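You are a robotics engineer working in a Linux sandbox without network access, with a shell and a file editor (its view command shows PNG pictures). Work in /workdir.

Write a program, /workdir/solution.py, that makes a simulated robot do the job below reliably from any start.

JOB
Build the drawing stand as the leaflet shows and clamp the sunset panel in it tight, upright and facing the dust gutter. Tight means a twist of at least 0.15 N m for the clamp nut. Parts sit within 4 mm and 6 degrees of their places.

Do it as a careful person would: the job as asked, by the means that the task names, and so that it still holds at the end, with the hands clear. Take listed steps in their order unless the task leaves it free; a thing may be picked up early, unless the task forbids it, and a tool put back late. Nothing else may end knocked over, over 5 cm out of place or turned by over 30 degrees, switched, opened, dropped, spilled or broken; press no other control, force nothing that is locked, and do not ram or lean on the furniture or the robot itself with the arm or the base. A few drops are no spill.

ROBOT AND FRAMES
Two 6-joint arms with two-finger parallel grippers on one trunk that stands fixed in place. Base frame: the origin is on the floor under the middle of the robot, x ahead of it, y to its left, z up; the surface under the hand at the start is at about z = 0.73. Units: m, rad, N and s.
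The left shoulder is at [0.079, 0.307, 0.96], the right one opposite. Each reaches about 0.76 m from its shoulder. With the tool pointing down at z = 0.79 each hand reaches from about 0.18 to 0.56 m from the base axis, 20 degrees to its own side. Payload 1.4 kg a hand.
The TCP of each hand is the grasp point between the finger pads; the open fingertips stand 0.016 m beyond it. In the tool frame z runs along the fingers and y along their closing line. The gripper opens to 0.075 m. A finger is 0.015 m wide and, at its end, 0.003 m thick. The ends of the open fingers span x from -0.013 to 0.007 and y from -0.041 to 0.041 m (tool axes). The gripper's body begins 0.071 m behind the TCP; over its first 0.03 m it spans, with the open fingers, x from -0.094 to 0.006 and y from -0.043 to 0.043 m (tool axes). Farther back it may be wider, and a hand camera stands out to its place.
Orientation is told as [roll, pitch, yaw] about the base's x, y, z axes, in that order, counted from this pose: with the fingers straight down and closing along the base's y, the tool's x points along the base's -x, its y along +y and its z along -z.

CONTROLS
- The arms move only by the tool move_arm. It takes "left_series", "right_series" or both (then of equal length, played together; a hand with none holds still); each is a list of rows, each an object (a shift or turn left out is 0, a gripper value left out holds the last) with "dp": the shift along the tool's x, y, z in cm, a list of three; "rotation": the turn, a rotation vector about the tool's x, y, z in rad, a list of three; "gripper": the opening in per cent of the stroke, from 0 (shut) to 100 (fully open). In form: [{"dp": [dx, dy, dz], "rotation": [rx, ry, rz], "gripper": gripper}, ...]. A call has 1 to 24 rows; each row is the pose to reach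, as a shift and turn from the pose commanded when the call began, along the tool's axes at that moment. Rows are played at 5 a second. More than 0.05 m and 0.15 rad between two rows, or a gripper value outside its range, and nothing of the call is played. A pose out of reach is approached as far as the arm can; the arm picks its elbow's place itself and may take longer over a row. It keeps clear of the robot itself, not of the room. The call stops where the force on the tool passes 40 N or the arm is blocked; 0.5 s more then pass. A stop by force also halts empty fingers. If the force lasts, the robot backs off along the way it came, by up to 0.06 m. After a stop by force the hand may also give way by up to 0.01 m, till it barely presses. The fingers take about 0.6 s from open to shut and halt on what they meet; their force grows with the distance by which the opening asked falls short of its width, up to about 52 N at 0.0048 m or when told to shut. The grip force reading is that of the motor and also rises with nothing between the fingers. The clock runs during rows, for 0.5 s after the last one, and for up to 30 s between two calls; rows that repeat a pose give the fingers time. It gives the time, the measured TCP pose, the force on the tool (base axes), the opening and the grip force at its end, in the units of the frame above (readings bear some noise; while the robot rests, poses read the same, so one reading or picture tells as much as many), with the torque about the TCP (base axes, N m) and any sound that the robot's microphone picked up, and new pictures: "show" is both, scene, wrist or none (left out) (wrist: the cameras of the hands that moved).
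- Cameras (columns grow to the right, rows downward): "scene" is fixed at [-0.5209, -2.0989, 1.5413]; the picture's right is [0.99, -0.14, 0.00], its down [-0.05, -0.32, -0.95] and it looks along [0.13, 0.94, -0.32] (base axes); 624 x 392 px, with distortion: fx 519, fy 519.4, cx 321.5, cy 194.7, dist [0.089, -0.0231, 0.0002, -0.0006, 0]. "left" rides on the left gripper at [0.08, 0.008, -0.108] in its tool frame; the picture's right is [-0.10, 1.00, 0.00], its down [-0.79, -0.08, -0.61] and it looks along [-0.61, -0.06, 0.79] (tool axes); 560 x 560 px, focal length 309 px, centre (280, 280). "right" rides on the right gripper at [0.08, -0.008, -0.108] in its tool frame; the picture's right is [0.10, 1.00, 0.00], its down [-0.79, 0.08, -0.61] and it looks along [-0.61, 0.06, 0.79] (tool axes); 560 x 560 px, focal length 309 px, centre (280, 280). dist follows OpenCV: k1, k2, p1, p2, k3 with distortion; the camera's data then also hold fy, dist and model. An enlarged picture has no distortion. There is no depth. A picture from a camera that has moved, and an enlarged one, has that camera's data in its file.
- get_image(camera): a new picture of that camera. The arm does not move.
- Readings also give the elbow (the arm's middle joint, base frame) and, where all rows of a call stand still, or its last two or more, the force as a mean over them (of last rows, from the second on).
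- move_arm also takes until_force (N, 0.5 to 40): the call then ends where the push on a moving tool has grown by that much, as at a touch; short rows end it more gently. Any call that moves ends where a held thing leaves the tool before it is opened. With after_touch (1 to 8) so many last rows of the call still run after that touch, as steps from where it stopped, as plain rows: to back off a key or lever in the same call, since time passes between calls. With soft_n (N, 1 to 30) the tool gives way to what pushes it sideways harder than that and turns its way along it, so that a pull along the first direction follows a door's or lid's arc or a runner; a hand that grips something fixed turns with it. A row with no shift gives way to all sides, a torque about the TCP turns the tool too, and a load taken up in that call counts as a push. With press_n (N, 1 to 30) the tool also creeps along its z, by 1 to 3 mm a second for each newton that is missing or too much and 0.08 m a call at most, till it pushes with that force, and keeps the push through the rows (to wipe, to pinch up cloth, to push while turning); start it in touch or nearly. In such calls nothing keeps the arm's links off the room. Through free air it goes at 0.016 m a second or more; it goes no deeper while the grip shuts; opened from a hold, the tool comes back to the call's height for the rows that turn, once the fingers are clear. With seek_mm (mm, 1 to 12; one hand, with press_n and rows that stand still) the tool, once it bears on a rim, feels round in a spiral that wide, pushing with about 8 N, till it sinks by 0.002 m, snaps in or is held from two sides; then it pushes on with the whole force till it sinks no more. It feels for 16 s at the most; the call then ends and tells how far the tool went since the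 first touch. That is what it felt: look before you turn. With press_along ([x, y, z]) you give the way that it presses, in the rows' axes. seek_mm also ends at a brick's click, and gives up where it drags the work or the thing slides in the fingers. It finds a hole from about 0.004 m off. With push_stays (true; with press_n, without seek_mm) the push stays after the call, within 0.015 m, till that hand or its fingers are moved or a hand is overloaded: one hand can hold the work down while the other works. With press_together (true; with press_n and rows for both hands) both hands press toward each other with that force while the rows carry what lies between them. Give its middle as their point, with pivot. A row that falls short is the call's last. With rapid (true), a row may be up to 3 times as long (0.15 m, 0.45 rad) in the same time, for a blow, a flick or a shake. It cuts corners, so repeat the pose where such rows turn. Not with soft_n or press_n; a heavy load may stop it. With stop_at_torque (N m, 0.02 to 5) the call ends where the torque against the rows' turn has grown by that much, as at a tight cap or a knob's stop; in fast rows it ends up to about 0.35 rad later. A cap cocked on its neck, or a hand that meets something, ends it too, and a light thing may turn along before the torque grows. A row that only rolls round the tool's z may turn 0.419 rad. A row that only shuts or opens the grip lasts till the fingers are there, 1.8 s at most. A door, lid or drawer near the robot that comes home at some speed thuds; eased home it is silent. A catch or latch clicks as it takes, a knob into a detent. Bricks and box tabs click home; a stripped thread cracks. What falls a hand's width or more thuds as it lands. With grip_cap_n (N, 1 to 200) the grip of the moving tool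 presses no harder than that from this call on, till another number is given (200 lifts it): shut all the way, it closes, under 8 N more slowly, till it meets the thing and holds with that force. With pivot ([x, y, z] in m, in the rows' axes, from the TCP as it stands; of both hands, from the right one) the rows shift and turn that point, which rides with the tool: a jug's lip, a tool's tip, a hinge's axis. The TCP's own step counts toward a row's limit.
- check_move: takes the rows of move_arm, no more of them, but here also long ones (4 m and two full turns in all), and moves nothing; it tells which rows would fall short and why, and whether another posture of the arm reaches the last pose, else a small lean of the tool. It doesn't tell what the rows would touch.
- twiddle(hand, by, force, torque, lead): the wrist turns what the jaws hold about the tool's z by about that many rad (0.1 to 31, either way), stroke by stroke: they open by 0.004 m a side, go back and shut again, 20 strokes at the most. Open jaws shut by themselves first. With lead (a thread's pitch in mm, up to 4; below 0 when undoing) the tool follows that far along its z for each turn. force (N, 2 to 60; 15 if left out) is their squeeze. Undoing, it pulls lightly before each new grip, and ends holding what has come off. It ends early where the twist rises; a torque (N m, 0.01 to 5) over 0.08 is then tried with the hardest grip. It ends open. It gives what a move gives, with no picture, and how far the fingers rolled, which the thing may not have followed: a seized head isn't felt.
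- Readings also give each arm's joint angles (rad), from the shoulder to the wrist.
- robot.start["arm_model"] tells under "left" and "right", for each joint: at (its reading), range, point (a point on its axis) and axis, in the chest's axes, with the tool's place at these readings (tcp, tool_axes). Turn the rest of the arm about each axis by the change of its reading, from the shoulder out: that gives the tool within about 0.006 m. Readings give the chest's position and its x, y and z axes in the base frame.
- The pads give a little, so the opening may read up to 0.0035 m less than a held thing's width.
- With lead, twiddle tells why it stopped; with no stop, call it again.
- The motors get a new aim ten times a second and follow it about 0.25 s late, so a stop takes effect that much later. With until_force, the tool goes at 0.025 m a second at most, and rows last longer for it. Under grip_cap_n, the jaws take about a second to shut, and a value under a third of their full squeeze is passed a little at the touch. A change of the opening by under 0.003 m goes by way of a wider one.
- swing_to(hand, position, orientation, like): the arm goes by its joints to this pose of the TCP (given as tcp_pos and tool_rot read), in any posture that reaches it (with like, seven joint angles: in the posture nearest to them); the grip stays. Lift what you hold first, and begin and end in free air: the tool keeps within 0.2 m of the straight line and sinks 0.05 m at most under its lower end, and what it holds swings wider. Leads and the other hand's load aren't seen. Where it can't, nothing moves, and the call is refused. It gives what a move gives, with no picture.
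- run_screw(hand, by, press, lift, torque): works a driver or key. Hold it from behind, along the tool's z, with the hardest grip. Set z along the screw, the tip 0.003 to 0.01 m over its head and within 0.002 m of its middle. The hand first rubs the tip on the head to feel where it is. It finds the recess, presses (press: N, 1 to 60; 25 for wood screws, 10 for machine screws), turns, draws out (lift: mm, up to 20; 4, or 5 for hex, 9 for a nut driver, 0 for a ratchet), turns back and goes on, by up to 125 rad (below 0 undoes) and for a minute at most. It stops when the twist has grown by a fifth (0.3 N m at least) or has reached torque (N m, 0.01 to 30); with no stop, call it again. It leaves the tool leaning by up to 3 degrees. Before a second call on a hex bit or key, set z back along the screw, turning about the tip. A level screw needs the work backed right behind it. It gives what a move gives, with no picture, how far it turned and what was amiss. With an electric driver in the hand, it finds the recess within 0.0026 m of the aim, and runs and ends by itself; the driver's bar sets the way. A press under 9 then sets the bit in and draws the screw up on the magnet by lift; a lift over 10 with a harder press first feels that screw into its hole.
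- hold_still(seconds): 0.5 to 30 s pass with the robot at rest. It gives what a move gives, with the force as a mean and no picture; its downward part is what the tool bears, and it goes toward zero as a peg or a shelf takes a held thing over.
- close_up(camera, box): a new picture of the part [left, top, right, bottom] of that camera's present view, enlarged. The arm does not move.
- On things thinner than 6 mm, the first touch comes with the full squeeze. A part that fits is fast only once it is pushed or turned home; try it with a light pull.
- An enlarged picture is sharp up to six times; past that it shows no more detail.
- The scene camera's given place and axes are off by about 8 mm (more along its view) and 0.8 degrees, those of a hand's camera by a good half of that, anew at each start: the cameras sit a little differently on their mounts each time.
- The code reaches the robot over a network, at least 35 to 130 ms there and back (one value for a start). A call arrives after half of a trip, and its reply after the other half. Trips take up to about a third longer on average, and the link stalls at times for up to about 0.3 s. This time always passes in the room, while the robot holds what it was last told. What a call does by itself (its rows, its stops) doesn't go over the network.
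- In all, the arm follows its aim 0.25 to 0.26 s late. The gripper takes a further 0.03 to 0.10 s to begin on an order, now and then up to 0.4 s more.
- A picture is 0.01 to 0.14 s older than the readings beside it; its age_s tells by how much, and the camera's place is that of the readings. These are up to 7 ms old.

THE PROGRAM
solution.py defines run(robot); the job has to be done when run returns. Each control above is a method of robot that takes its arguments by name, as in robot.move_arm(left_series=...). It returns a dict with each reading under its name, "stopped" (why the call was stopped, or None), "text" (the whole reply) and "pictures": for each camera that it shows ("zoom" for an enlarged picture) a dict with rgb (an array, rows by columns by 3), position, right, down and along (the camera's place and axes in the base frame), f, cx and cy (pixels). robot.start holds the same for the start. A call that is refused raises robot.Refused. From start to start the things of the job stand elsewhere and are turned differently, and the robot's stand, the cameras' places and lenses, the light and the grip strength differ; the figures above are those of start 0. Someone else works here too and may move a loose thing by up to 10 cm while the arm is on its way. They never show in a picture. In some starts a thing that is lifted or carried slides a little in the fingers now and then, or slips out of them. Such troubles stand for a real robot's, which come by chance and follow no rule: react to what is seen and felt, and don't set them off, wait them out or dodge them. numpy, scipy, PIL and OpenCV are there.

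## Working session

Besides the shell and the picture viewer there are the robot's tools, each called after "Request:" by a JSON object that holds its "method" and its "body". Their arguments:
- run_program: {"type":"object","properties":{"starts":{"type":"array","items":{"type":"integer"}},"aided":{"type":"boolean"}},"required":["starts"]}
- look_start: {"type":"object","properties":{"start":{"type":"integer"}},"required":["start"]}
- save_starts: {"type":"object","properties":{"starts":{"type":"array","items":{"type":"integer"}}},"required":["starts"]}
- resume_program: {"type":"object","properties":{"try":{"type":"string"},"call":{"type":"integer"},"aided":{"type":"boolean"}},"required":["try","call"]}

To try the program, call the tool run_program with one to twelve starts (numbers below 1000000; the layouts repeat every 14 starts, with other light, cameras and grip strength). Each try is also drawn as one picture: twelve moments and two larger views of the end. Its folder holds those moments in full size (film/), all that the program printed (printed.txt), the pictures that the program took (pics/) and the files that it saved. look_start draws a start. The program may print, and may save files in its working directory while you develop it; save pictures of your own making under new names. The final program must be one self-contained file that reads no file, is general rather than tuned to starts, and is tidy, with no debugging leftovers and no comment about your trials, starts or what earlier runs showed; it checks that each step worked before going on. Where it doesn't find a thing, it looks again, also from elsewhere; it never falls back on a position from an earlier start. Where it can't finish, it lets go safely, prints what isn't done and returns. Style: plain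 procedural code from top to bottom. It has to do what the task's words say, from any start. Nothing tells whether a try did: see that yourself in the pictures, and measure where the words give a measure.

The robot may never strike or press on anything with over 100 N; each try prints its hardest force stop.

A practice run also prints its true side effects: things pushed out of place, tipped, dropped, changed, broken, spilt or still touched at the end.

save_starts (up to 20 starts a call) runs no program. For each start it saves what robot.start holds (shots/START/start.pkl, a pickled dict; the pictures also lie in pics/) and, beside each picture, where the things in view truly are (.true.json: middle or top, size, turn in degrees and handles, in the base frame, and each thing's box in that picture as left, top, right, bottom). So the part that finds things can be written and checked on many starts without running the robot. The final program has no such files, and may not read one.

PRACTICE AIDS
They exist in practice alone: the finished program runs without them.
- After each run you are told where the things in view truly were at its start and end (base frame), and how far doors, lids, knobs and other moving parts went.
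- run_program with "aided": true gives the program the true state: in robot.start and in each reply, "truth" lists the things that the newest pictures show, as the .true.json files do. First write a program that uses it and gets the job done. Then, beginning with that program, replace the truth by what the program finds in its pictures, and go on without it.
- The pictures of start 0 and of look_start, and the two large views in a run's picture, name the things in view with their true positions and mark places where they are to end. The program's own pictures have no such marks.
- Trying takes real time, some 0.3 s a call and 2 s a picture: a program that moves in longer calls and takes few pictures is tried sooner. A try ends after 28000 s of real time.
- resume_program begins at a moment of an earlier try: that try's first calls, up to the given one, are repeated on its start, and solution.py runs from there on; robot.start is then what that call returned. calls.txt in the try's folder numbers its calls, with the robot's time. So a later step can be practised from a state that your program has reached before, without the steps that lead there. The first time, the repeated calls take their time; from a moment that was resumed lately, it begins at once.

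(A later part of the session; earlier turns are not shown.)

```bash
cd /workdir; cat src/p4_edges.py; cat dev/seats.py
```

```text
# ---------------------------------------------------------------- following things by their edges

DIRECTIONS = 12
EDGE_NOISE = 0.3
SHAPE_NOISE = 0.0002
INDEPENDENT_EDGES = 40


def new_view(w, hand, picture):
    """Gradients and edge pixels of a picture and, for each direction, the distance (quarter pixels) to such an edge."""
    light = cv2.GaussianBlur((picture["rgb"].astype(np.float32) / 255) ** 2.2, (0, 0), 0.7)
    gx, gy = (cv2.Scharr(351 * (light + 0.004) ** 0.227, -1, k, 1 - k) / 2 for k in (1, 0))
    edge = cv2.Canny(gx.astype(np.int16), gy.astype(np.int16), 40, 70, L2gradient=True) > 0
    angle = np.arctan2(*(cv2.blur(product.sum(2), (3, 3)) for product in (2 * gx * gy, gx * gx - gy * gy))) / 2
    distance = []
    for k in range(DIRECTIONS):
        alike = edge & (abs((angle * DIRECTIONS / PI - k + DIRECTIONS / 2) % DIRECTIONS - DIRECTIONS / 2) < 1.2)
        distance.append(np.minimum(4 * cv2.distanceTransform((~alike).astype(np.uint8), cv2.DIST_L2, 3), 255))
    pixels = np.argwhere(edge)[:, ::-1]
    return SimpleNamespace(hand=hand, postures=[h.joints for h in w.hands], picture=picture, f=picture["f"], size=len(light),
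                           centre=np.array([picture["cx"], picture["cy"]]) - 0.5, distance=np.array(distance, np.uint8),
                           edge_pixels=np.stack([pixels, pixels + np.c_[-np.sin(angle[edge]), np.cos(angle[edge])]], 1),
                           gradients=[cv2.Scharr(light, -1, k, 1 - k) / 32 for k in (1, 0)],
                           gain=80 * (cv2.GaussianBlur(light, (0, 0), 1.5) + 0.004) ** -0.773,
                           tint=np.median(tints(picture["rgb"][::8, ::8]), (0, 1)))


def tints(rgb):
    """The logarithms of red and of green over blue."""
    return np.log((rgb[..., :2] + 4.0) / (rgb[..., 2:] + 4.0))


def sector_of(normals):
    return np.rint(np.arctan2(normals[..., 1], normals[..., 0]) * DIRECTIONS / PI).astype(int) % DIRECTIONS


def project(view, points):
    return view.f * points[..., :2] / np.maximum(points[..., 2:], 0.01) + view.centre


def pixel_of(view, uv):
    """Rows and columns for picture points, kept inside the picture."""
    uv = np.clip(uv + 0.5, 0, view.size - 1).astype(int)
    return uv[..., 1], uv[..., 0]


def hidden_by(points, T, boxes, margin):
    """Which points (camera frame) lie behind the boxes of a thing at T (camera frame)."""
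    eye = inv(T)[:3, 3]
    rays = (points @ T[:3, :3])[:, None] + 1e-12
    t0, t1 = (boxes[:, :, 0] - margin - eye) / rays, (boxes[:, :, 1] + margin - eye) / rays
    enter, leave = np.minimum(t0, t1).max(2), np.maximum(t0, t1).min(2)
    end = 1 - 3 * max(margin, 0) / norm(points, axis=1)[:, None]
    return ((enter < leave) & (enter < end) & (leave > 0)).any(1)


def sight_blockers(w, hand, item):
    """Everything but the item that may hide it from the hand's camera, as poses with boxes."""
    to_camera = inv(camera_pose(hand))
    blockers = [(to_camera @ place_of(t), t.shape.boxes) for t in known(w) if t is not item]
    blockers += [(to_camera @ tool_pose(h), gripper_boxes(h.width)) for h in w.hands]
    return blockers + [(to_camera, PLATFORM)]


def in_sight(view, points, blockers):
    uv = project(view, points)
    seen = (points[:, 2] > 0.03) & (uv > 4).all(1) & (uv < view.size - 5).all(1)
    for T, boxes in blockers:
        seen[seen] = ~hidden_by(points[seen], T, boxes, 0.0007)
    return seen


def visible_edges(view, form, T, blockers):
    """Points and weighted directions (the thing's frame) of the edge samples in sight with the thing at T."""
    points, along, radius = form.edges[:, :3], form.edges[:, 3:6], form.edges[:, 6:7]
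    rays = points - inv(T)[:3, 3]
    across = np.cross(rays / norm(rays, axis=1)[:, None], along)
    points = points + radius * across / (norm(across, axis=1)[:, None] + 1e-9)
    seen = in_sight(view, apply(T, points), blockers) & (norm(across, axis=1) > 0.25)
    seen[seen] = ~hidden_by(apply(T, points[seen]), T, form.boxes, -0.0001)
    return points[seen], (along * form.edges[:, 7:])[seen]


def edge_normals(view, T, points, along):
    uv = project(view, apply(T, points))
    step = project(view, apply(T, points + 1e-4 * along)) - uv
    return uv, step[..., ::-1] * [-1, 1] / (norm(step, axis=-1)[..., None] + 1e-12)


def find_edges(view, uv, normals, radius):
    """How far along each normal the likeliest edge lies, and how clear it is (0 to 1)."""
    steps, tangents = np.arange(-radius - 1, radius + 1.1, 0.5), normals[:, ::-1] * [1, -1]
    across, along, gain = 0, 0, view.gain[pixel_of(view, uv)][:, None] / 3
    for side in (-1.2, 0, 1.2):
        at = ((uv + side * tangents)[:, None] + steps[:, None] * normals[:, None]).astype(np.float32)
        gx, gy = (cv2.remap(g, at, None, cv2.INTER_CUBIC) * gain for g in view.gradients)
        across = across + gx * normals[:, None, :1] + gy * normals[:, None, 1:]
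        along = along + gx * tangents[:, None, :1] + gy * tangents[:, None, 1:]
    across, along = norm(across, axis=2), norm(along, axis=2)[:, 1:-1]
    before, peak, after, steps = across[:, :-2], across[:, 1:-1], across[:, 2:], steps[1:-1]
    merit = (peak >= before) * (peak > after) * (peak > 2.5) * (peak > 2 * along) * np.sqrt(peak)
    merit = merit * np.exp(-0.5 * (steps / (0.6 * radius)) ** 2)
    best = np.arange(len(uv)), merit.argmax(1)
    before, peak, after = before[best], peak[best], after[best]
    fine = np.clip(0.25 * (before - after) / (before - 2 * peak + after - 1e-9), -0.5, 0.5)
    return steps[best[1]] + fine, (merit[best] > 0) * peak / (peak + 6)


def edge_jacobian(view, T, points, normals):
    seen = apply(T, points)
    depth = seen[:, 2:]
    pull = view.f / depth * np.c_[normals, -(normals * seen[:, :2]).sum(1)[:, None] / depth] @ T[:3, :3]
    return np.c_[pull, np.cross(points, pull)]


def edge_weights(J, along):
    """The information in each sample: the picture and the shape both err, and neighbouring samples err alike."""
    noise = EDGE_NOISE ** 2 + (SHAPE_NOISE * norm(J[:, :3], axis=1)) ** 2
    return norm(along, axis=1) * min(0.5, INDEPENDENT_EDGES / len(J)) / noise


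def refine_pose(view, form, expected, spread, change, blockers):
    """Pull a shape onto the nearest edges, starting at `expected` changed by a twist."""
    prior = inv(spread)
    for k, radius in enumerate((4, 3, 2, 2)):
        T = expected @ twist(change)
        if k % 2 == 0:
            points, along = visible_edges(view, form, T, blockers)
        if len(points) < 15:
            return None
        uv, normals = edge_normals(view, T, points, along)
        offset, clarity = find_edges(view, uv, normals, radius)
        found = uv + offset[:, None] * normals
        for _ in range(3):
            miss = ((found - project(view, apply(T, points))) * normals).sum(1)
            J = edge_jacobian(view, T, points, normals)
            off = miss / np.hypot(1, 2 * SHAPE_NOISE * norm(J[:, :3], axis=1))
            weight = clarity / (1 + (off / (0.3 * radius)) ** 2) ** 2 * edge_weights(J, along)
            information = J.T @ (J * weight[:, None])
            T = T @ twist(np.linalg.solve(information + prior, J.T @ (weight * miss) - prior @ change))
            change = untwist(inv(expected) @ T)
    match = (np.sqrt(clarity) * np.exp(-0.5 * (off / 0.7) ** 2)).mean()
    surprise, met = change @ prior @ change, (abs(off) < 0.9) & (clarity > 0)
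    crossing = (abs(along) < 0.7) * norm(along, axis=1)[:, None]
    return SimpleNamespace(change=change, information=information, count=len(points), surprise=surprise, share=met.mean(),
                           support=((met @ crossing + 2) / (crossing.sum(0) + 3)).min(), merit=match - 0.004 * surprise)


def likely_changes(w, view, points, along, expected, spread):
    """A few twists, within the spread, that bring edge samples near to edges: a swarm that narrows step by step."""
    pick = w.random.permutation(len(points))[:90]
    points, along = points[pick], along[pick]
    root = np.linalg.cholesky(spread)
    effect = edge_jacobian(view, expected, points, edge_normals(view, expected, points, along)[1]) @ root
    _, pixels, axes = np.linalg.svd(effect / math.sqrt(len(points)), full_matrices=False)
    root, blur = root @ axes.T, pixels[0] / 2
    swarm = w.random.normal(size=(int(np.clip(120 * pixels[1], 200, 2500)), 6)) * 1.3
    while blur > 0.5:
        uv, normals = edge_normals(view, expected @ twist(swarm @ root.T), points, along)
        distance = view.distance[(sector_of(normals), *pixel_of(view, uv))] / 4
        merit = (1 / (1 + (distance / max(blur, 1.2)) ** 2)).mean(1) - 0.003 * (swarm ** 2).sum(1)
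        ranked, leaders = swarm[np.argsort(-merit)], []
        while len(ranked) and len(leaders) < 16:
            leaders.append(ranked[0])
            ranked = ranked[norm((ranked - ranked[0]) * pixels, axis=1) > max(0.7 * blur, 1.5)]
        blur *= 0.62
        if blur <= 0.5:
            return list(np.array(leaders[:3]) @ root.T)
        parents = np.array(leaders)[(len(leaders) * w.random.random(min(len(swarm), 900)) ** 2).astype(int)]
        swarm = np.r_[leaders, parents + w.random.normal(size=parents.shape) * np.minimum(0.6, blur / pixels)]
    return []


def fit_shape(w, view, form, expected, spread, blockers):
    """The best fit of a shape that is expected at a pose in the camera with this covariance, or None."""
    points, along = visible_edges(view, form, expected, blockers)
    if len(points) < 15:
        return None
    starts = [np.zeros(6)] + likely_changes(w, view, points, along, expected, spread)
    fits = [refine_pose(view, form, expected, spread, change, blockers) for change in starts]
    return max((fit for fit in fits if fit), key=lambda fit: fit.merit, default=None)


def fit_thing(w, view, thing):
    expected, G = as_seen(w, view.hand, thing)
    fit = fit_shape(w, view, thing.shape, expected, G @ w.cov @ G.T, sight_blockers(w, view.hand, thing))
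    if fit:
        fit.G = G
    return fit


def follow_fingers(w, view):
    """Learn from the fingers' outline how the camera sits on the hand. Tells whether it was clear."""
    expected, G = as_seen(w, view.hand, view.hand)
    form = SimpleNamespace(edges=finger_edges(view.hand.width), boxes=np.zeros((0, 3, 2)))
    fit = fit_shape(w, view, form, expected, G @ w.cov @ G.T, [])
    if fit is None or fit.share < 0.6:
        return False
    learn(w, G, fit.change, fit.information)
    return True


import sys,glob,re,numpy as np
for d in sorted(glob.glob('/workdir/runs/%s*'%sys.argv[1])):
    print('==',d[14:],end='');on=False
    for l in open(d+'/dev.txt'):
        if ' TAKE' in l:
            on=len(sys.argv)<3 or any(k in l for k in sys.argv[2:])
            if on: print('\n'+re.sub(r' +',' ',re.sub(r'\.\d?(?=[ \]])','',l.strip()).replace('TAKE ','')),end=': ')
        m=re.match(r'(\d+) (lowered|stuck|home|released).*\[(.*)\]',l)
        if m and on:
            v=np.array(m[3].split(),float).reshape(-1,3)
            print('%s(%.1f %.1f %.1f)'%({'lowered':'| '+m[1]+'L'}.get(m[2],m[2][0]),*v[:,:2].mean(0),v[:,2].max()),end=' ')
        if 'PRINT' in l or 'CARRY' in l: print('\n  '+l.strip()[:70],end=' ')
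        if '    at ' in l: print('@',' '.join(l.split(' > ')[-4:]).strip(),end=' ')
    print()
```

```bash
cd /workdir; python dev/seats.py 043 gutter panel | cut -c1-170 | head -150
```

```text
== 043_start25
  26 CARRY [430.7  35.1 739.9] [ 313.3 -100.   730. ] cost 2.6 
164 gutter left [ 0 -0 23 0 -0 3141] skew 0.00 cost 0 True: | 209L(1.9 0.6 2.5) h(4.2 0.1 1.2) | 219L(3.0 0.9 2.1) h(5.0 0.4 3.4) h(4.9 0.1 2.9) h(5.5 0.3 2.6) | 241L(1.8
  366 PRINT Trouble: the gutter does not go into its seat @ add_part fit_part put_into_seat put_into_seat 
399 gutter right [ 5 -0 24 680 -0 3067] skew 0.00 cost 0 True: | 425L(2.4 -1.4 1.2) h(2.2 -1.0 1.5) | 440L(1.6 -1.8 1.4) h(1.6 -0.5 1.3) | 450L(1.6 -0.6 2.1) h(1.6 0.3 1.
581 panel left [ -90 0 72 0 -1309 0 ] skew 0.25 cost 1 True: | 619L(-2.6 0.3 8.6) h(-1.7 -0.5 1.0) r(-2.0 -0.5 0.1) 
  857 PRINT The stand is built and the panel is clamped; the nut took 0. 
== 043_start27
  41 CARRY [523.9  53.7 739.6] [350.1 -40.  735.2] cost 5.4 
  60 CARRY [342.9 -39.3 737.2] [ 325. -100.  730.] cost 2.6 
203 gutter left [-0 0 23 0 -0 0] skew 0.00 cost 0 True: | 228L(-1.6 -3.8 3.2) h(0.9 -3.1 7.9) | 256L(-1.6 2.8 5.5) s(-0.2 2.9 8.3) | 282L(-0.3 -1.6 3.1) h(1.6 0.4 8.2) | 
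  359 PRINT Trouble: a pose is out of the left arm's reach @ put_into_seat put_into_seat bearing postures_for 
393 gutter left [ 1 -0 22 273 -0 3129] skew 0.00 cost 0 True: | 421L(-4.2 -0.9 1.8) h(-3.1 -0.4 1.6) | 435L(-4.2 0.9 6.6) s(-3.1 1.7 6.7) | 460L(1.4 -1.5 6.0) s(1.8 0.2 7
  586 PRINT Trouble: a pose is out of the right arm's reach @ fit_part let_go glide postures_for 
613 panel left [ -90 0 72 0 -1309 0 ] skew 0.40 cost 2 True: | 649L(1.9 1.3 18.3) s(2.0 3.2 19.3) | 672L(-2.6 -2.0 7.9) h(-1.3 -2.1 0.8) r(-1.4 -0.1 2.0) 
  910 PRINT The stand is built and the panel is clamped; the nut took 0. 
== 043_start28
  26 CARRY [410.2  19.  738.8] [ 325. -100.  730.] cost 2.0 
174 gutter left [ -1 0 22 0 -174 0 ] skew 0.00 cost 0 True: | 196L(-3.9 -5.7 5.6) s(-4.1 -7.2 6.4) | 206L(0.5 1.4 1.1) h(0.6 -1.4 0.9) | 220L(-2.7 -0.5 5.8) s(-2.2 -1.5 6
302 panel right [ 86 0 59 0 1047 0 ] skew 0.50 cost 2 True: | 328L(-1.4 0.2 16.8) s(0.4 0.7 16.0) | 341L(-0.6 -0.1 16.7) s(1.0 0.6 15.7) | 349L(-0.2 -1.5 14.9) h(1.4 -0.8
  409 PRINT Trouble: the panel does not go into its seat @ add_part fit_part put_into_seat put_into_seat 
  409 PRINT Trouble: the right arm has no free way @ survey look_around park travel | 426L(1.5 -1.1 8.4) h(1.4 -1.3 -0.3) r(1.8 -0.4 2.2) 
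  683 PRINT The stand is built and the panel is clamped; the nut took 0. 
== 043_start34
26 gutter left [-0 0 23 0 -0 0] skew 0.15 cost 22 [320 180 730]: 
  42 CARRY [343.9 -91.5 739.9] [ 288. -100.  730.] cost 1.4 
159 gutter left [ 0 -0 23 0 -0 3141] skew 0.00 cost 0 True: | 186L(4.2 -0.2 4.7) h(8.4 -0.2 4.9) | 202L(-3.8 -2.4 3.9) s(-2.2 -3.5 4.4) | 215L(4.3 -2.3 3.9) h(8.6 -2.9 4.
  278 PRINT Trouble: the gutter does not go into its seat @ add_part fit_part put_into_seat put_into_seat 
312 gutter right [ -2 0 22 0 -261 0 ] skew 0.00 cost 0 True: | 343L(-0.8 -0.2 2.5) h(-1.8 0.1 2.9) h(-1.5 0.3 3.0) h(-1.2 0.1 2.3) | 369L(0.5 -1.1 2.9) h(-0.5 -0.2 2.9) h
513 panel right [ 84 0 61 0 523 0 ] skew 0.30 cost 1 True: | 543L(-4.5 2.6 20.9) s(-0.8 5.0 16.0) | 555L(2.1 -0.8 9.0) h(1.3 -0.0 -1.4) r(1.6 -0.2 -0.3) 
  640 PRINT Trouble: a pose is out of the right arm's reach @ take take glide postures_for 
  701 PRINT Trouble: the nut did not stay in its seat @ next_move next_move add_part fit_part 
  845 PRINT Trouble: the nut slipped out of the fingers @ glide go_through play check_holds 
  951 PRINT Trouble: cannot find the nut @ 951    at attempt survey 
  1055 PRINT Trouble: cannot find the nut @ 1055    at attempt next_move next_move survey 
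  1159 PRINT Trouble: cannot find the nut @ 1159    at attempt survey 
  1263 PRINT Trouble: cannot find the nut @ 1263    at attempt next_move next_move survey 
  1367 PRINT Trouble: cannot find the nut @ 1367    at attempt survey 
  1471 PRINT Trouble: cannot find the nut @ 1471    at attempt next_move next_move survey 
  1575 PRINT Trouble: cannot find the nut @ 1575    at attempt survey 
  1679 PRINT Trouble: cannot find the nut @ 1679    at attempt next_move next_move survey 
  1783 PRINT Trouble: cannot find the nut @ 1783    at attempt survey 
  1785 PRINT Not done: the nut is not in its place; the nut is not tight 
```

```bash
cd /workdir; cat src/p6z_find.py
```

```text
# ---------------------------------------------------------------- finding things

WORK_AREA = np.array([[0.17, 0.8], [-0.7, 0.62]])
# Colour bands: from and to which share of a thing's height, and there the least and the most of its tints
# over those of the surroundings. The panel shows blue sea below and purple sky above.
WOOD = [(0.14, 0.86, (0.3, 0.1), (2.5, 1.3))]
COLOURS = {"gutter": [(0.14, 0.86, (-0.8, -0.8), (0.05, -0.04))], "nut": [(0.14, 0.86, (0.3, 0.45), (5, 5))],
           "board": [(0.14, 0.86, (-0.5, -0.5), (0.5, 0.5))],
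           "panel": [(0.3, 0.38, (-2, -2), (-0.1, 0)), (0.8, 0.95, (-0.25, -0.7), (0.45, -0.02))]}
# Things that are set out with their front towards the worker: the least cosine of their turn away from that.
FACING = {"board": 0.9, "panel": 0.0}
# Wood shows its edges best, and a thing that is known no longer misleads the search for the next.
SEARCH_ORDER = ("base", "board", "ledge", "post 1", "post 2", "rail", "block", "panel", "clamp", "gutter", "nut")
# Postures of the left arm that show the table; the right arm takes their mirror images.
SURVEY = np.array([[-0.7, -0.15, -0.05, 1.42, 0, -0.5], [-0.3, 0.35, -0.15, 1.25, -0.15, 1.3],
                   [-0.35, 0.28, 0.08, 0.7, -0.7, 0.7], [-0.55, 0.4, -0.7, 1.42, 0.15, -0.4],
                   [0.2, 0.35, -0.65, 1.42, 0, 0.1], [0.3, -0.2, 0.15, 1.42, 0, 0]])
# Turns that change a thing's looks only a little.
LOOKALIKES = {"clamp": (PI / 2, PI, -PI / 2), "ledge": (PI,)}


def rested(w, thing, poses):
    """Poses on the table, raised where they lie on the drawing board and tilted where they lie across its edge."""
    board = w.things["board"]
    if board.pose is None:
        return poses if thing is board else shift(z=0.008) @ poses
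    local = inv(board.pose) @ poses
    outward = np.array([[0, -1, 0], [1, 0, 0], [-1, 0, 0]])
    beyond = corners(thing, local) @ outward.T - [0, 0.37, 0.37]
    side = beyond.mean(1).argmax(1)
    beyond = beyond[np.arange(len(poses)), :, side]
    near, far, step = beyond.min(1), beyond.max(1), BOARD_Z - TABLE_Z
    angle = np.where((near < 0) & (near + far > 0), np.arctan2(step, far), 0)
    edge = frame(outward[side] * [0.37, 0, 0])
    tilt = twist(np.c_[0 * local[:, :3, 3], angle[:, None] * np.cross([0, 0, 1], outward[side])])
    return board.pose @ shift(z=step * (near < 0)) @ edge @ tilt @ inv(edge) @ local


def slots(w):
    """The two poses in which the panel can stand in its block."""
    return w.things["block"].pose @ SYMMETRIES["block"] @ RESTING["panel"]


def plain_edges(form, lying):
    """The edge samples of a shape in a resting pose that can be seen from most sides."""
    eyes = inv(turn(Z, np.arange(8) * PI / 4 + 0.3) @ shift(0.4, 0, 0.5)) @ lying
    hidden = [hidden_by(apply(T, form.edges[:, :3]), T, form.boxes, -0.0001) for T in eyes]
    return form.edges[(np.mean(hidden, 0) < 0.3) & (form.edges[:, 6] == 0)]


def pose_distance(thing, A, B):
    """About how far the ends of a thing lie apart in two poses, minding that it may be symmetric."""
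    lever = np.r_[np.ptp(thing.shape.bounds, axis=1) / 2, 1]
    return np.min([norm((A - B @ same) * lever, axis=(-1, -2)) for same in SYMMETRIES[thing.kind]], 0)


def mark_open_ground(w, view):
    """Note the pixels of a view that show the work area and nothing known yet, and the edge pixels among them."""
    camera, board = camera_pose(view.hand), w.things["board"]
    blockers = sight_blockers(w, view.hand, board) + ([] if board.pose is None else [(inv(camera) @ board.pose, NEIGHBOURS)])
    grid = np.stack(np.meshgrid(*[np.arange(3.5, view.size, 8)] * 2), -1)
    spots = on_level(view, camera, grid.reshape(-1, 2), BOARD_Z)
    free = in_sight(view, apply(inv(camera), spots), blockers) & (box_distance(spots[:, :2], WORK_AREA[None]) < 0.15)
    view.free = cv2.resize(free.reshape(grid.shape[:2]).astype(np.uint8), (view.size, view.size)) > 0
    view.free_edges = view.edge_pixels[view.free[pixel_of(view, view.edge_pixels[:, 0])]]


def on_level(view, camera, uv, height):
    """Where the rays through picture points come down to this height."""
    rays = np.insert((uv - view.centre) / view.f, 2, 1, -1) @ camera[:3, :3].T
    return camera[:3, 3] + rays * (camera[2, 3] - height) / np.maximum(-rays[..., 2:], 0.01)


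def edge_support(view, camera, edges, poses, blur):
    """How well edge samples, at each of these poses in the room, lie on edges that run their way and not across it."""
    uv, normals = edge_normals(view, inv(camera) @ poses, edges[:, :3], edges[:, 3:6])
    pixels, sector = pixel_of(view, uv), sector_of(normals)
    seen = (abs(uv - view.size / 2) < view.size / 2 - 2).all(-1) & view.free[pixels]
    along, across = (1 / (1 + (view.distance[(k % DIRECTIONS, *pixels)] / (4 * blur)) ** 2) for k in (sector, sector + DIRECTIONS // 2))
    return ((along - 0.35 * across) * seen).sum(-1) / (seen.sum(-1) + 0.25 * len(edges))


def possible(w, thing, places):
    """Which of these places on the table can be the thing's. The nuts beside the other kit belong to that."""
    allowed = (box_distance(places[:, :2, 3], WORK_AREA[None]) < 0) & (places[:, 0, 1] > FACING.get(thing.kind, -2))
    if thing.kind == "nut" and is_known(w.things["board"]):
        allowed &= apply(inv(w.things["board"].pose), places[:, :3, 3])[:, 0] > -0.3
    return allowed


def guesses(w, view, thing, lying, count):
    """Likely resting poses of a thing in one view, with their support.

    Edge samples of the thing are laid on edge pixels at random, and the best of these poses are improved.
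    """
    camera, edges = camera_pose(view.hand), plain_edges(thing.shape, lying)
    points, along = apply(lying, edges[:, :3]), edges[:, 3:6] @ lying[:3, :3].T
    sample = w.random.choice(np.flatnonzero(abs(along[:, 2]) < 0.3), count)
    heights = points[sample, 2, None, None] + (TABLE_Z if thing.kind == "board" else BOARD_Z - 0.003)
    spots = on_level(view, camera, w.random.choice(view.free_edges, count), heights)
    way = spots[:, 1] - spots[:, 0]
    yaw = np.arctan2(way[:, 1], way[:, 0]) - np.arctan2(along[sample, 1], along[sample, 0]) + PI * w.random.integers(2, size=count)
    places = shift(*spots[:, 0, :2].T, TABLE_Z) @ turn(Z, yaw) @ shift(*-points[sample, :2].T)
    places = places[possible(w, thing, places)]
    size = norm(np.ptp(thing.shape.bounds, axis=1))
    for blur, keep, samples in ((4, 30, 36), (3, 14, 50), (2, 6, 70), (1.5, 3, 100)):
        if len(places) == 0:
            return []
        poses = rested(w, thing, places @ lying)
        support = edge_support(view, camera, w.random.permutation(edges)[:samples], poses, blur)
        ranked, best = np.argsort(-support)[:400], []
        while len(ranked) and len(best) < keep:
            best.append(ranked[0])
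            ranked = ranked[pose_distance(thing, poses[ranked], poses[ranked[0]]) > 0.012]
        x, y, swing = w.random.normal(size=(3, 40, len(best))) * np.linspace(0, 1.5 * blur * MM, 40)[:, None]
        places = (places[best] @ shift(x, y) @ turn(Z, 2 * swing / size)).reshape(-1, 4, 4)
    return list(zip(support[best], poses[best]))


def colour_fits(w, view, thing, T):
    """Whether a thing at T has the right colours in a view."""
    blockers, bounds, verdicts = sight_blockers(w, view.hand, thing), thing.shape.bounds, []
    for bottom, top, low, high in COLOURS.get(thing.kind, WOOD):
        inside = bounds[:, 0] + w.random.uniform([0.14, 0.14, bottom], [0.86, 0.86, top], (80, 3)) * np.ptp(bounds, axis=1)
        points = apply(inv(camera_pose(view.hand)) @ T, inside)
        points = points[in_sight(view, points, blockers)]
        if len(points) >= 8:
            colours = tints(view.picture["rgb"][pixel_of(view, project(view, points))]) - view.tint
            verdicts.append(((colours > low) & (colours < high)).all(1).mean() > 0.4)
    return any(verdicts) and all(verdicts)


def evidence(w, thing, views):
    """Follow a guess through the views, the first being the one that it came from. Tells how well they bear it out."""
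    total, coloured = 0, []
    for view in views:
        recall(w, view.postures)
        fit = fit_thing(w, view, thing)
        if fit and fit.count >= 25:
            total += witness(thing, fit)
            if fit.share > 0.55 and fit.support > 0.25 and fit.surprise < 30:
                learn(w, fit.G, fit.change, fit.information)
                coloured.append(colour_fits(w, view, thing, place_of(thing)))
        if total <= 0 or not coloured:
            return 0
    inside = moved_balls(place_of(thing), thing_balls(thing))
    if thing.kind != "board" and gap_to(inside, solids(w, [thing.name, "board", "panel", "block"])[2:]) < -0.006:
        total /= 3
    return total * min(2 * np.mean(coloured), 1)


def find(w, thing, views, least):
    """Search the views for a thing that rests on the table or the board. Gives the weight of the evidence.

    If no place has more for it than `least`, all stays as it was.
    """
    unchanged = snapshot(w)
    thing.pose, thing.carrier, found, tried = None, None, [], []
    before, postures, block = snapshot(w), [hand.joints for hand in w.hands], w.things["block"]
    for view in views:
        recall(w, view.postures)
        mark_open_ground(w, view)
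        likely = guesses(w, view, thing, RESTING.get(thing.kind, np.eye(4)), 3000) if len(view.free_edges) else []
        if thing.kind == "panel" and is_known(block):
            slotted = slots(w) @ turn(X, w.random.uniform(-0.06, 0.06))
            likely += [(0.9, T) for T in slotted[possible(w, thing, slotted)]]
        found += [(support, T, view) for support, T in likely if colour_fits(w, view, thing, T)]
    doubt, tilt = 0.008 if known(w) else 0.04, 0.001 if thing.kind in ("board", "block") else 0.06

    def try_out(T, view):
        roll_back(w, before)
        assume(w, thing, None, T, [doubt, doubt, 0.05 * tilt + 0.0003, tilt, tilt, 0.06])
        weight = evidence(w, thing, sorted(views, key=lambda v: (v is not view, v.hand is not view.hand)))
        tried.append(SimpleNamespace(weight=weight, state=snapshot(w), guess=T, view=view, pose=thing.pose))

    for _, T, view in sorted(found, key=lambda guess: -guess[0]):
        if len(tried) < 10 and sum(pose_distance(thing, T, trial.guess) < 0.015 for trial in tried) < 2:
            try_out(T, view)
    best = max(tried, key=lambda trial: trial.weight, default=None)
    if best and thing.kind in LOOKALIKES:
        for angle in LOOKALIKES[thing.kind]:
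            try_out(best.pose @ turn(Z, angle), best.view)
        best = max(tried, key=lambda trial: trial.weight)
    better = best is not None and best.weight > least
    roll_back(w, best.state if better else unchanged)
    recall(w, postures)
    return best.weight if better else None


def look_around(w, spread):
    """Pictures of the whole work area from above all that stands on it, each with the fits of the known things."""
    for hand in w.hands:
        park(w, other_hand(w, hand))
        for posture in [] if held_by(w, hand) else SURVEY * [hand.side, 1, 1, 1, hand.side, hand.side]:
            options = posture + w.random.normal(size=(40, 6)) * np.linspace(spread, 0.35, 40)[:, None]
            options = np.clip(options, JOINT_LOW + 0.11, JOINT_HIGH - 0.11)
            balls = arm_balls(hand, true_angles(hand, options), STROKE)
            above = ((balls[..., 2] - balls[..., 3] > 0.94) & (balls[..., 0] < 0.55)).all(1)
            for joints in options[above & (clearance(w, hand, options) > 0.02)][:1]:
                travel(w, hand, joints, STROKE)
                view = take_view(w, hand)
                if not hand.sees_fingers:
                    hand.sees_fingers = follow_fingers(w, view)
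                view.fits = follow_things(w, view)
                yield view


def survey(w):
    """Look round, from new places each time, until every loose thing has been seen where it is."""
    unsure = [w.things[name] for name in SEARCH_ORDER if w.things[name].carrier is None]
    for spread in (0.05 * bool(known(w)), 0.2, 0.2, 0.3):
        views = list(look_around(w, spread))
        weights = {t.name: sum(witness(t, v.fits[t.name]) for v in views if t.name in v.fits) for t in unsure}
        for thing in unsure + unsure:
            if weights[thing.name] < 0.8:
                weights[thing.name] = find(w, thing, views, max(weights[thing.name] + 0.1, 0.3)) or weights[thing.name]
        unsure = [thing for thing in unsure if weights[thing.name] < 0.3 or thing.trust < 0]
        if not unsure:
            return
    missing = [thing.name for thing in unsure if thing.trust <= 0]
    if missing:
        raise Failed("cannot find the " + " and the ".join(missing))
```

```bash
cd /workdir; cat src/p8_build.py; grep -l seek_mm runs/*/calls.txt | head; cat shots/0/pics/000_left.true.json | head -40
```

```text
# ---------------------------------------------------------------- the stand

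def building_site(w):
    """On the table before the drawing board, the gutter's recess towards the robot: there the hands reach every step."""
    board = place_of(w.things["board"])
    edge = board[:3, 3] + board[:3, 0] * (-0.1 - board[1, 3]) / board[1, 0]
    return shift(min(edge[0] - 0.072, 0.325), -0.1, TABLE_Z) @ turn(Z, heading(board))


def peg_grip(base_pose, peg, yaw, tilt):
    """Tool poses that pinch one of the base's pegs (-1 or 1) with the fingertips."""
    spot = base_pose @ shift(0.08 * peg, 0.005, 0.0375)
    return spot @ turn(Z, yaw) @ turn(Y, -tilt) @ DOWN @ shift(-0.001 - 0.003 * tilt, 0, -0.0105)


def on_site(w):
    base, board = w.things["base"], w.things["board"]
    off = untwist(inv(building_site(w)) @ base.pose)
    return norm(off[:2]) < 0.02 and abs(off[5]) < 0.12 and outline_gap(base, base.pose[None], board.pose, board.shape.bounds) > 0


def carry_way(w, A, B):
    """The base's poses as it is lifted at A, carried no higher than the other parts demand, and lowered at B."""
    balls, around = thing_balls(w.things["base"]), solids(w, ["base"])
    balls[:, 2] = np.minimum(balls[:, 2], 0.03)
    for height in (0.757, 0.78, 0.8):
        over = [shift(*T[:2, 3], height) @ turn(Z, heading(T)) for T in (A, B)]
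        if gap_to(moved_balls(between(*over, 30), balls), around).min() > 0.012:
            return np.array([A, over[0], *between(*over, 5), B])
    return None


def plan_carry(w, start, goal):
    """How to carry the base: the way, the cost, and for each hand its peg, its yaws along the way and its tilt."""
    best, way = SimpleNamespace(cost=np.inf), carry_way(w, start, goal)
    yaw, roll, tilt = (v.ravel() for v in np.meshgrid(np.arange(18) * PI / 9, (-1.2, -0.6, 0, 0.6, 1.2), (0, 0.25, 0.5, 0.7)))
    yaws = yaw + np.array([0, 0, 0.2, 0.4, 0.6, 0.8, 1, 1])[:, None] * roll
    for left_peg in (-1, 1):
        if way is None or (way[:, 1, 0] * left_peg).min() < -0.45:
            continue
        options = []
        for hand in w.hands:
            tools = peg_grip(way[:, None], left_peg * hand.side, yaws, tilt)
            costs = reach_cost(hand, *tools, shift(z=0.03) @ tools[0], shift(z=0.04) @ tools[-1]) + 0.3 * abs(roll) + 1.5 * tilt
            costs = touch_cost(w, hand, costs, np.full(len(costs), 0.02), ["base"], *tools[[0, 1, 3, 5, 7]])
            cheapest = np.argsort(costs)[:25]
            balls = arm_balls(hand, reach(hand, tools[:, cheapest])[0], 0)[..., :-len(finger_balls(0)), :]
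            options.append((cheapest, costs[cheapest], balls))
        (lefts, left_costs, left_balls), (rights, right_costs, right_balls) = options
        gap = np.min([gap_between(a[:, None], b) for a, b in zip(left_balls, right_balls)], 0)
        total = left_costs[:, None] + right_costs + np.where(gap > ARMS_GAP, 60 * np.maximum(0.04 - gap, 0), np.inf)
        i, j = np.unravel_index(total.argmin(), total.shape)
        cost = total[i, j] + 15 * (way[1, 2, 3] - TABLE_Z)
        if cost < best.cost:
            holds = [(left_peg * hand.side, yaws[:, k], tilt[k]) for hand, k in zip(w.hands, (lefts[i], rights[j]))]
            best = SimpleNamespace(cost=cost, way=way, holds=holds)
    return best


def plan_base_move(w):
    """The carry to the building site or, where the hands have to take a new hold, to a stop on the way there."""
    base, site = w.things["base"], building_site(w)
    best = plan_carry(w, base.pose, site)
    if best.cost < 3.5:
        return best
    x, y, yaw = (v.ravel() for v in np.meshgrid(np.arange(0.32, 0.45, 0.03), np.arange(-0.08, 0.1, 0.04), np.arange(24) * PI / 12))
    stops = rested(w, base, shift(x, y, TABLE_Z) @ turn(Z, yaw))
    turns = abs(wrap(yaw - [[heading(base.pose)], [heading(site)]]))
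    order = np.argsort(10 * np.hypot(x - 0.33, y) + (turns ** 2).sum(0) + w.random.random(len(x)))
    for count, stop in enumerate(stops[order][free_room(w, base, stops[order]) > 0.012][:120]):
        if count > 12 and best.cost < 4 + 0.05 * count:
            break
        first = plan_carry(w, base.pose, stop)
        if first.cost + 1 < best.cost:
            first.cost += 0.5 + plan_carry(w, stop, site).cost
            best = min(best, first, key=lambda carry: carry.cost)
    if not np.isfinite(best.cost):
        raise Failed("the hands cannot bring the base to the building site")
    return best


def move_both(w, poses, pace, opening=None):
    """Take both tools together, in straight pieces, through their lists of poses."""
    poses = [[aimed_pose(hand), *way] for hand, way in zip(w.hands, poses)]
    rows = [[], []]
    for k in range(1, len(poses[0])):
        steps = np.array([untwist(inv(way[k - 1]) @ way[k]) for way in poses])
        count = int(max(norm(steps[:, :3], axis=1).max(), norm(steps[:, 3:], axis=1).max() / 5) / pace) + 1
        for own, hand, way in zip(rows, w.hands, poses):
            own += list(postures_for(hand, between(way[k - 1], way[k], count)))
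    return play(w, list(zip(w.hands, rows)), opening)


def unwind(w, tools):
    """Fingers that have rolled round the pegs hold the base askew: roll them back till the pegs are where these tool poses have them."""
    pegs = frame((tools @ shift(0.001, 0, 0.0105))[:, :3, 3])
    for _ in range(3):
        lags = [heading(tool_pose(hand) @ inv(T)) for hand, T in zip(w.hands, tools)]
        if max(map(abs, lags)) < 0.02:
            break
        tools = pegs @ turn(Z, 1.3 * np.array(lags)) @ inv(pegs) @ tools
        move_both(w, tools[:, None], 0.006)
    return tools


def carry_base(w, carry):
    """Pinch a peg of the base with each hand and carry it. If a peg slips out, put it down there and then."""
    base, goal = w.things["base"], carry.way[-1]

    def grips(way):
        return np.array([peg_grip(way, peg, yaws, tilt) for peg, yaws, tilt in carry.holds])

    for hand in w.hands:
        park(w, hand)
    for hand, tools in zip(w.hands, grips(base.pose)):
        travel(w, hand, postures_for(hand, shift(z=0.03) @ tools[0]), 0.03)
    add_doubt(w, base, NUDGED)
    if not all([look(w, hand, base) for hand in w.hands]):
        raise Failed("the base is not where it was")
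    ways = grips(np.array([base.pose, *carry.way[1:-1], shift(z=0.003) @ goal]))
    stopped = move_both(w, ways[:, :1], 0.006) or move_both(w, ways[:, :1], 0.006, 0)
    for stage, pace in ((slice(1, 2), 0.008), (slice(2, -1), 0.015)):
        stopped = stopped or min(hand.width for hand in w.hands) < 0.001 or move_both(w, ways[:, stage], pace)
    tools = np.array([tool_pose(hand) for hand in w.hands])
    if stopped:
        tools[:, 2, 3] = np.minimum(tools[:, 2, 3], ways[:, 0, 2, 3] + 0.006)
    else:
        tools = frame((ways[:, -1] - ways[:, -2])[:, :3, 3]) @ unwind(w, ways[:, -2])
    move_both(w, tools[:, None], 0.005)
    move_both(w, [[tool_pose(hand)] for hand in w.hands], 0.006)
    move_both(w, [[aimed_pose(hand)] for hand in w.hands], 0.006, 0.03)
    move_both(w, shift(z=0.04) @ tools[:, None], 0.015)
    if stopped:
        goal = carry.way[norm(ways[0][:, :2, 3] - tools[0, :2, 3], axis=1).argmin()]
        assume(w, base, None, shift(*goal[:2, 3], BOARD_Z) @ turn(Z, heading(goal)), [0.02, 0.02, 0.005, 0.05, 0.05, 0.2])
        raise Failed("the hands lost their hold on the base")
    assume(w, base, None, goal, [0.004, 0.004, 0.003, 0.04, 0.04, 0.04])
    if not any([look(w, hand, base) for hand in w.hands]):
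        raise Failed("the base did not arrive")
    if on_site(w):
        flat = shift(*base.pose[:2, 3], TABLE_Z) @ turn(Z, heading(base.pose))
        assume(w, base, None, flat, [0.002, 0.002, 0.0005, 0.002, 0.002, 0.01])


def place_base(w):
    """One move towards having the base on the building site: a part out of its way, or the base itself."""
    base, site = w.things["base"], building_site(w)
    for thing in known(w):
        if thing.kind in GRIPS and outline_gap(base, site[None], place_of(thing), thing.shape.bounds) < 0.012:
            move = plan_move(w, thing)
            take(w, thing, move)
            put_down(w, thing, move.goal)
            return
    carry_base(w, plan_base_move(w))


{"time_s": 0.0, "things": [{"name": "stand base", "centre": [0.411, 0.019, 0.759], "size": [0.24, 0.13, 0.044], "yaw": -160.0, "tilt": 3, "foot_top_z": [0.73, 0.789], "box": [0, 231, 96, 354]}, {"name": "stand post", "centre": [0.467, -0.275, 0.748], "size": [0.026, 0.018, 0.19], "yaw": -180.0, "tilt": 90, "foot_top_z": [0.739, 0.757]}, {"name": "stand post", "centre": [0.523, -0.275, 0.748], "size": [0.026, 0.018, 0.19], "yaw": -180.0, "tilt": 90, "foot_top_z": [0.739, 0.757]}, {"name": "head rail", "centre": [0.579, -0.275, 0.762], "size": [0.19, 0.022, 0.047], "yaw": -90.0, "tilt": 0, "foot_top_z": [0.739, 0.786]}, {"name": "grooved ledge", "centre": [0.409, 0.205, 0.749], "size": [0.2, 0.036, 0.024], "yaw": -175.0, "tilt": 4, "foot_top_z": [0.73, 0.768], "box": [56, 172, 166, 321]}, {"name": "dust gutter", "centre": [0.545, 0.235, 0.749], "size": [0.2, 0.034, 0.02], "yaw": -90.0, "tilt": 0, "foot_top_z": [0.739, 0.759], "box": [111, 308, 247, 344]}, {"name": "sunset panel", "centre": [0.659, -0.225, 0.829], "size": [0.18, 0.006, 0.163], "yaw": -90.0, "tilt": 2, "foot_top_z":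 [0.747, 0.91]}, {"name": "panel clamp", "centre": [0.672, 0.112, 0.75], "size": [0.05, 0.053, 0.022], "yaw": 14.0, "tilt": 0, "foot_top_z": [0.739, 0.761]}, {"name": "clamp nut", "centre": [0.592, -0.465, 0.737], "size": [0.028, 0.028, 0.014], "yaw": 171.0, "tilt": 0, "foot_top_z": [0.73, 0.744]}, {"name": "press nut", "centre": [0.485, 0.4, 0.737], "size": [0.031, 0.031, 0.014], "yaw": -90.0, "tilt": 0, "foot_top_z": [0.73, 0.744], "box": [273, 271, 294, 292]}, {"name": "press nut", "centre": [0.485, 0.47, 0.737], "size": [0.031, 0.031, 0.014], "yaw": -90.0, "tilt": 0, "foot_top_z": [0.73, 0.744], "box": [322, 266, 345, 287]}, {"name": "rammer", "centre": [0.552, 0.435, 0.756], "size": [0.022, 0.022, 0.044], "yaw": -90.0, "tilt": 0, "foot_top_z": [0.734, 0.778], "box": [305, 314, 321, 336]}, {"name": "rammer", "centre": [0.552, 0.383, 0.756], "size": [0.022, 0.022, 0.044], "yaw": -90.0, "tilt": 0, "foot_top_z": [0.734, 0.778], "box": [270, 317, 285, 340]}, {"name": "rammer", "centre": [0.552, 0.487, 0.756], "size": [0.022, 0.022, 0.044], "yaw": -90.0, "tilt": 0, "foot_top_z": [0.734, 0.778], "box": [340, 310, 357, 333]}, {"name": "rammer holder", "centre": [0.575, 0.435, 0.74], "size": [0.14, 0.08, 0.02], "yaw": -90.0, "tilt": 0, "foot_top_z": [0.73, 0.75], "box": [264, 296, 359, 348]}, {"name": "rammer", "centre": [0.598, 0.409, 0.756], "size": [0.022, 0.022, 0.044], "yaw": -90.0, "tilt": 0, "foot_top_z": [0.734, 0.778], "box": [290, 335, 305, 357]}]}
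```

```bash
cd /workdir; grep -n -i "force on\|passed\|stopp" runs/04[123]*/dev.txt | cut -c1-330 | head -20; echo; grep -n "CARRY\|carried" runs/043_start27/dev.txt; awk '$1>=47 && $1<=60' runs/043_start27/dev.txt | cut -c1-260
```

```text
runs/041_start16/dev.txt:20:46  mv r3 p[ 638.8 -329.7  947.2] F[5.8 0.3 2.1] M[-0.01, 0.09, -0.04] w75.0 g0  stopped in row 3 (right hand): the force on the tool passed its limit at 40 N (the readings are from after the stop); the commanded pose is now the measured one stops so far: 1, the hardest at 40 N | stopped in row 3 (rig
runs/041_start16/dev.txt:21:46 [ 0.   0.  -0.1  0.  -0.   0. ] stopped in row 3 (right hand): the force on the tool passed its limit at 40 N (the readings are from after the stop); the commanded pose is now the measured one
runs/041_start16/dev.txt:22:48  mv r3 p[ 631.8 -329.5  924.2] F[-5.4  0.3 -2.5] M[-0.07, 0.05, 0.01] w75.0 g0  stopped in row 3 (right hand): the force on the tool passed its limit at 40 N (the readings are from after the stop); the commanded pose is now the measured one stops so far: 2, the hardest at 40 N | stopped in row 3 (r
runs/041_start16/dev.txt:23:48 [ 0.   0.  -0.2  0.  -0.  -0. ] stopped in row 3 (right hand): the force on the tool passed its limit at 40 N (the readings are from after the stop); the commanded pose is now the measured one
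runs/042_start19/dev.txt:53:36  mv l24 p[304.9 159.4 793.6] F[ 0.1 -0.4  0.4] M[0.0, 0.03, 0.02] w0.0 g41  stopped in row 24 (left hand): the held thing left the tool; the commanded pose is now the measured one stopped in row 24 (left hand): the held thing left the tool; the commanded pose is now the measured one
runs/042_start19/dev.txt:315:244  mv r13 p[ 290.  -314.2  798.4] F[ 0.3 -0.8  0.2] M[-0.03, -0.02, 0.02] w0.0 g42  stopped in row 1 (right hand): the held thing left the tool; the commanded pose is now the measured one stopped in row 1 (right hand): the held thing left the tool; the commanded pose is now the measured one
runs/042_start24/dev.txt:77:57  mv l1 p[376.1   2.3 795. ] F[-2.2  1.   0.3] M[-0.03, -0.06, 0.02] w30.4 g0 r1 p[ 264.9 -112.9  774.6] F[-1.  -2.4  2.3] M[0.01, 0.03, 0.02] w13.9 g0  stopped in row 1 (right hand): the force on the tool passed its limit at 44 N (the readings are from after the stop); the commanded pose is now the
runs/042_start24/dev.txt:540:432  mv r6 p[ 393.3 -256.1  789.2] F[ 0.6 -0.4  0.6] M[-0.04, 0.04, 0.02] w0.0 g45  stopped in row 6 (right hand): the held thing left the tool; the commanded pose is now the measured one stops so far: 1, the hardest at 44 N | stopped in row 6 (right hand): the held thing left the tool; the commanded
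runs/042_start26/dev.txt:55:38  mv l10 p[472.9  -8.3 801.3] F[-0.9  0.2  0. ] M[-0.01, -0.02, 0.0] w0.0 g37 r10 p[309.9   9.2 802.2] F[ 1.8  2.4 -0.5] M[0.0, -0.02, -0.02] w6.4 g0  stopped in row 7 (left hand): the held thing left the tool; the commanded pose is now the measured one stopped in row 7 (left hand): the held thing l
runs/042_start26/dev.txt:289:227  mv l24 p[426.1 176.3 824.5] F[-2.7  0.6  0.4] M[0.03, -0.01, -0.02] w0.0 g41  stopped in row 8 (left hand): the held thing left the tool; the commanded pose is now the measured one stopped in row 8 (left hand): the held thing left the tool; the commanded pose is now the measured one
runs/043_start27/dev.txt:76:55  mv l5 p[410.6 -12.9 794.1] F[-0.3  1.1  2.4] M[0.05, 0.06, -0.06] w5.6 g50 r5 p[263.6 -61.4 789.4] F[-2.5 -5.1 12.8] M[-0.14, -0.09, -0.07] w5.6 g50  stopped in row 5 (right hand): the force on the tool passed its limit at 41 N (the readings are from after the stop); the commanded pose is now the 
runs/043_start34/dev.txt:1051:845  mv r19 p[ 318.8 -107.5  982.9] F[2.6 0.3 0.3] M[0.0, 0.02, -0.01] w0.0 g43  stopped in row 14 (right hand): the held thing left the tool; the commanded pose is now the measured one stopped in row 14 (right hand): the held thing left the tool; the commanded pose is now the measured one

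62:41 CARRY [523.9  53.7 739.6] [350.1 -40.  735.2] cost 5.4
82:60 carried [ -6.7   2.5   2.3   4.8   6.6 132.3]
85:60 CARRY [342.9 -39.3 737.2] [ 325. -100.  730.] cost 2.6
107:81 carried [0.8 3.  0.  0.  0.  3.8]
47  mv r16 p[439.4  56.6 823.9] F[-1.7 -0.4  0.8] M[-0.04, 0.04, -0.01] w75.1 g0   
48  mv r1 p[439.1  57.4 822.5] F[-0.8 -0.4 -0.2] M[0.01, -0.02, -0.02] w30.3 g0   
49 LOOK l f309 panel 95,66/5/49 block 91,83/7/35 post2 81,76/5/122 base 94,88/0/137 post1 90,84/4/74 rail 64,61/1/62
50 LOOK r f309 ledge 98,94/0/155 base 95,93/6/169 gutter 74,78/7/105 board 81,78/6/43 clamp 90,84/2/83 nut 74,65/9/67
51  mv l6 p[603.6  62.6 796. ] F[-0.2 -0.6 -0.7] M[0.04, 0.04, 0.06] w30.3 g0 r6 p[439.4  58.3 796.3] F[0.8 0.1 0.2] M[-0.06, 0.02, 0.01] w30.3 g0   
52  mv l1 p[602.9  61.  795.7] F[-2.7  0.7  2.3] M[0.01, 0.0, -0.02] w5.6 g50 r1 p[440.7  58.7 796.4] F[-1.7 -1.3  0.1] M[-0.02, 0.09, -0.02] w5.2 g50   
53  mv l3 p[595.3  64.4 799.7] F[ 4.7 -2.4 -6.5] M[-0.15, -0.12, 0.02] w5.6 g50 r3 p[433.8  54.6 802.6] F[-0.8  0.5 -7.5] M[0.14, -0.16, -0.04] w5.6 g50   
54  mv l15 p[413.2 -14.1 798.8] F[ 4.4 -1.8 -6.3] M[0.06, 0.18, -0.03] w5.6 g50 r15 p[267.1 -60.3 800.7] F[ 1.9  1.2 -8.3] M[-0.08, -0.14, 0.04] w5.6 g50   
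55  mv l5 p[410.6 -12.9 794.1] F[-0.3  1.1  2.4] M[0.05, 0.06, -0.06] w5.6 g50 r5 p[263.6 -61.4 789.4] F[-2.5 -5.1 12.8] M[-0.14, -0.09, -0.07] w5.6 g50  stopped in row 5 (right hand): the force on the tool passed its limit at 41 N (the readings are from after
56  mv l1 p[410.6 -12.9 794.1] F[-1.4  1.6  3.1] M[0.12, -0.03, -0.04] w5.6 g50 r1 p[263.6 -61.3 789.5] F[-3.1 -6.3 12.1] M[-0.12, -0.14, -0.07] w5.6 g50   stops so far: 1, the hardest at 41 N
57  mv l1 p[410.6 -12.9 794.2] F[-0.9  0.3  1.6] M[0.01, 0.01, -0.01] w30.3 g0 r1 p[262.2 -62.  787.2] F[ 0.3 -1.5  1.7] M[-0.02, 0.0, 0.0] w29.6 g0   stops so far: 1, the hardest at 41 N
58  mv l3 p[420.8 -22.4 832. ] F[ 1.7 -1.6 -0.4] M[0.02, 0.01, -0.02] w30.3 g0 r3 p[266.7 -53.1 822.8] F[ 0.3  0.2 -2.2] M[0.0, -0.06, -0.04] w29.6 g0   stops so far: 1, the hardest at 41 N
59 LOOK l f309 rail 61,64/1/52 !panel 53,52/0/56 post1 80,64/2/89 post2 91,68/1/93 block 93,85/5/31 board 95,90/1/45 base 98,96/14/128
60 LOOK r f309 ledge 91,80/4/147 base 95,92/3/174 gutter 64,51/4/143 board 91,86/15/74 !nut 52,47/0/42
60 carried [ -6.7   2.5   2.3   4.8   6.6 132.3]
60 CHECKPOINT 60 real 297s
60 STEP ['post 1']
60 CARRY [342.9 -39.3 737.2] [ 325. -100.  730.] cost 2.6
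```

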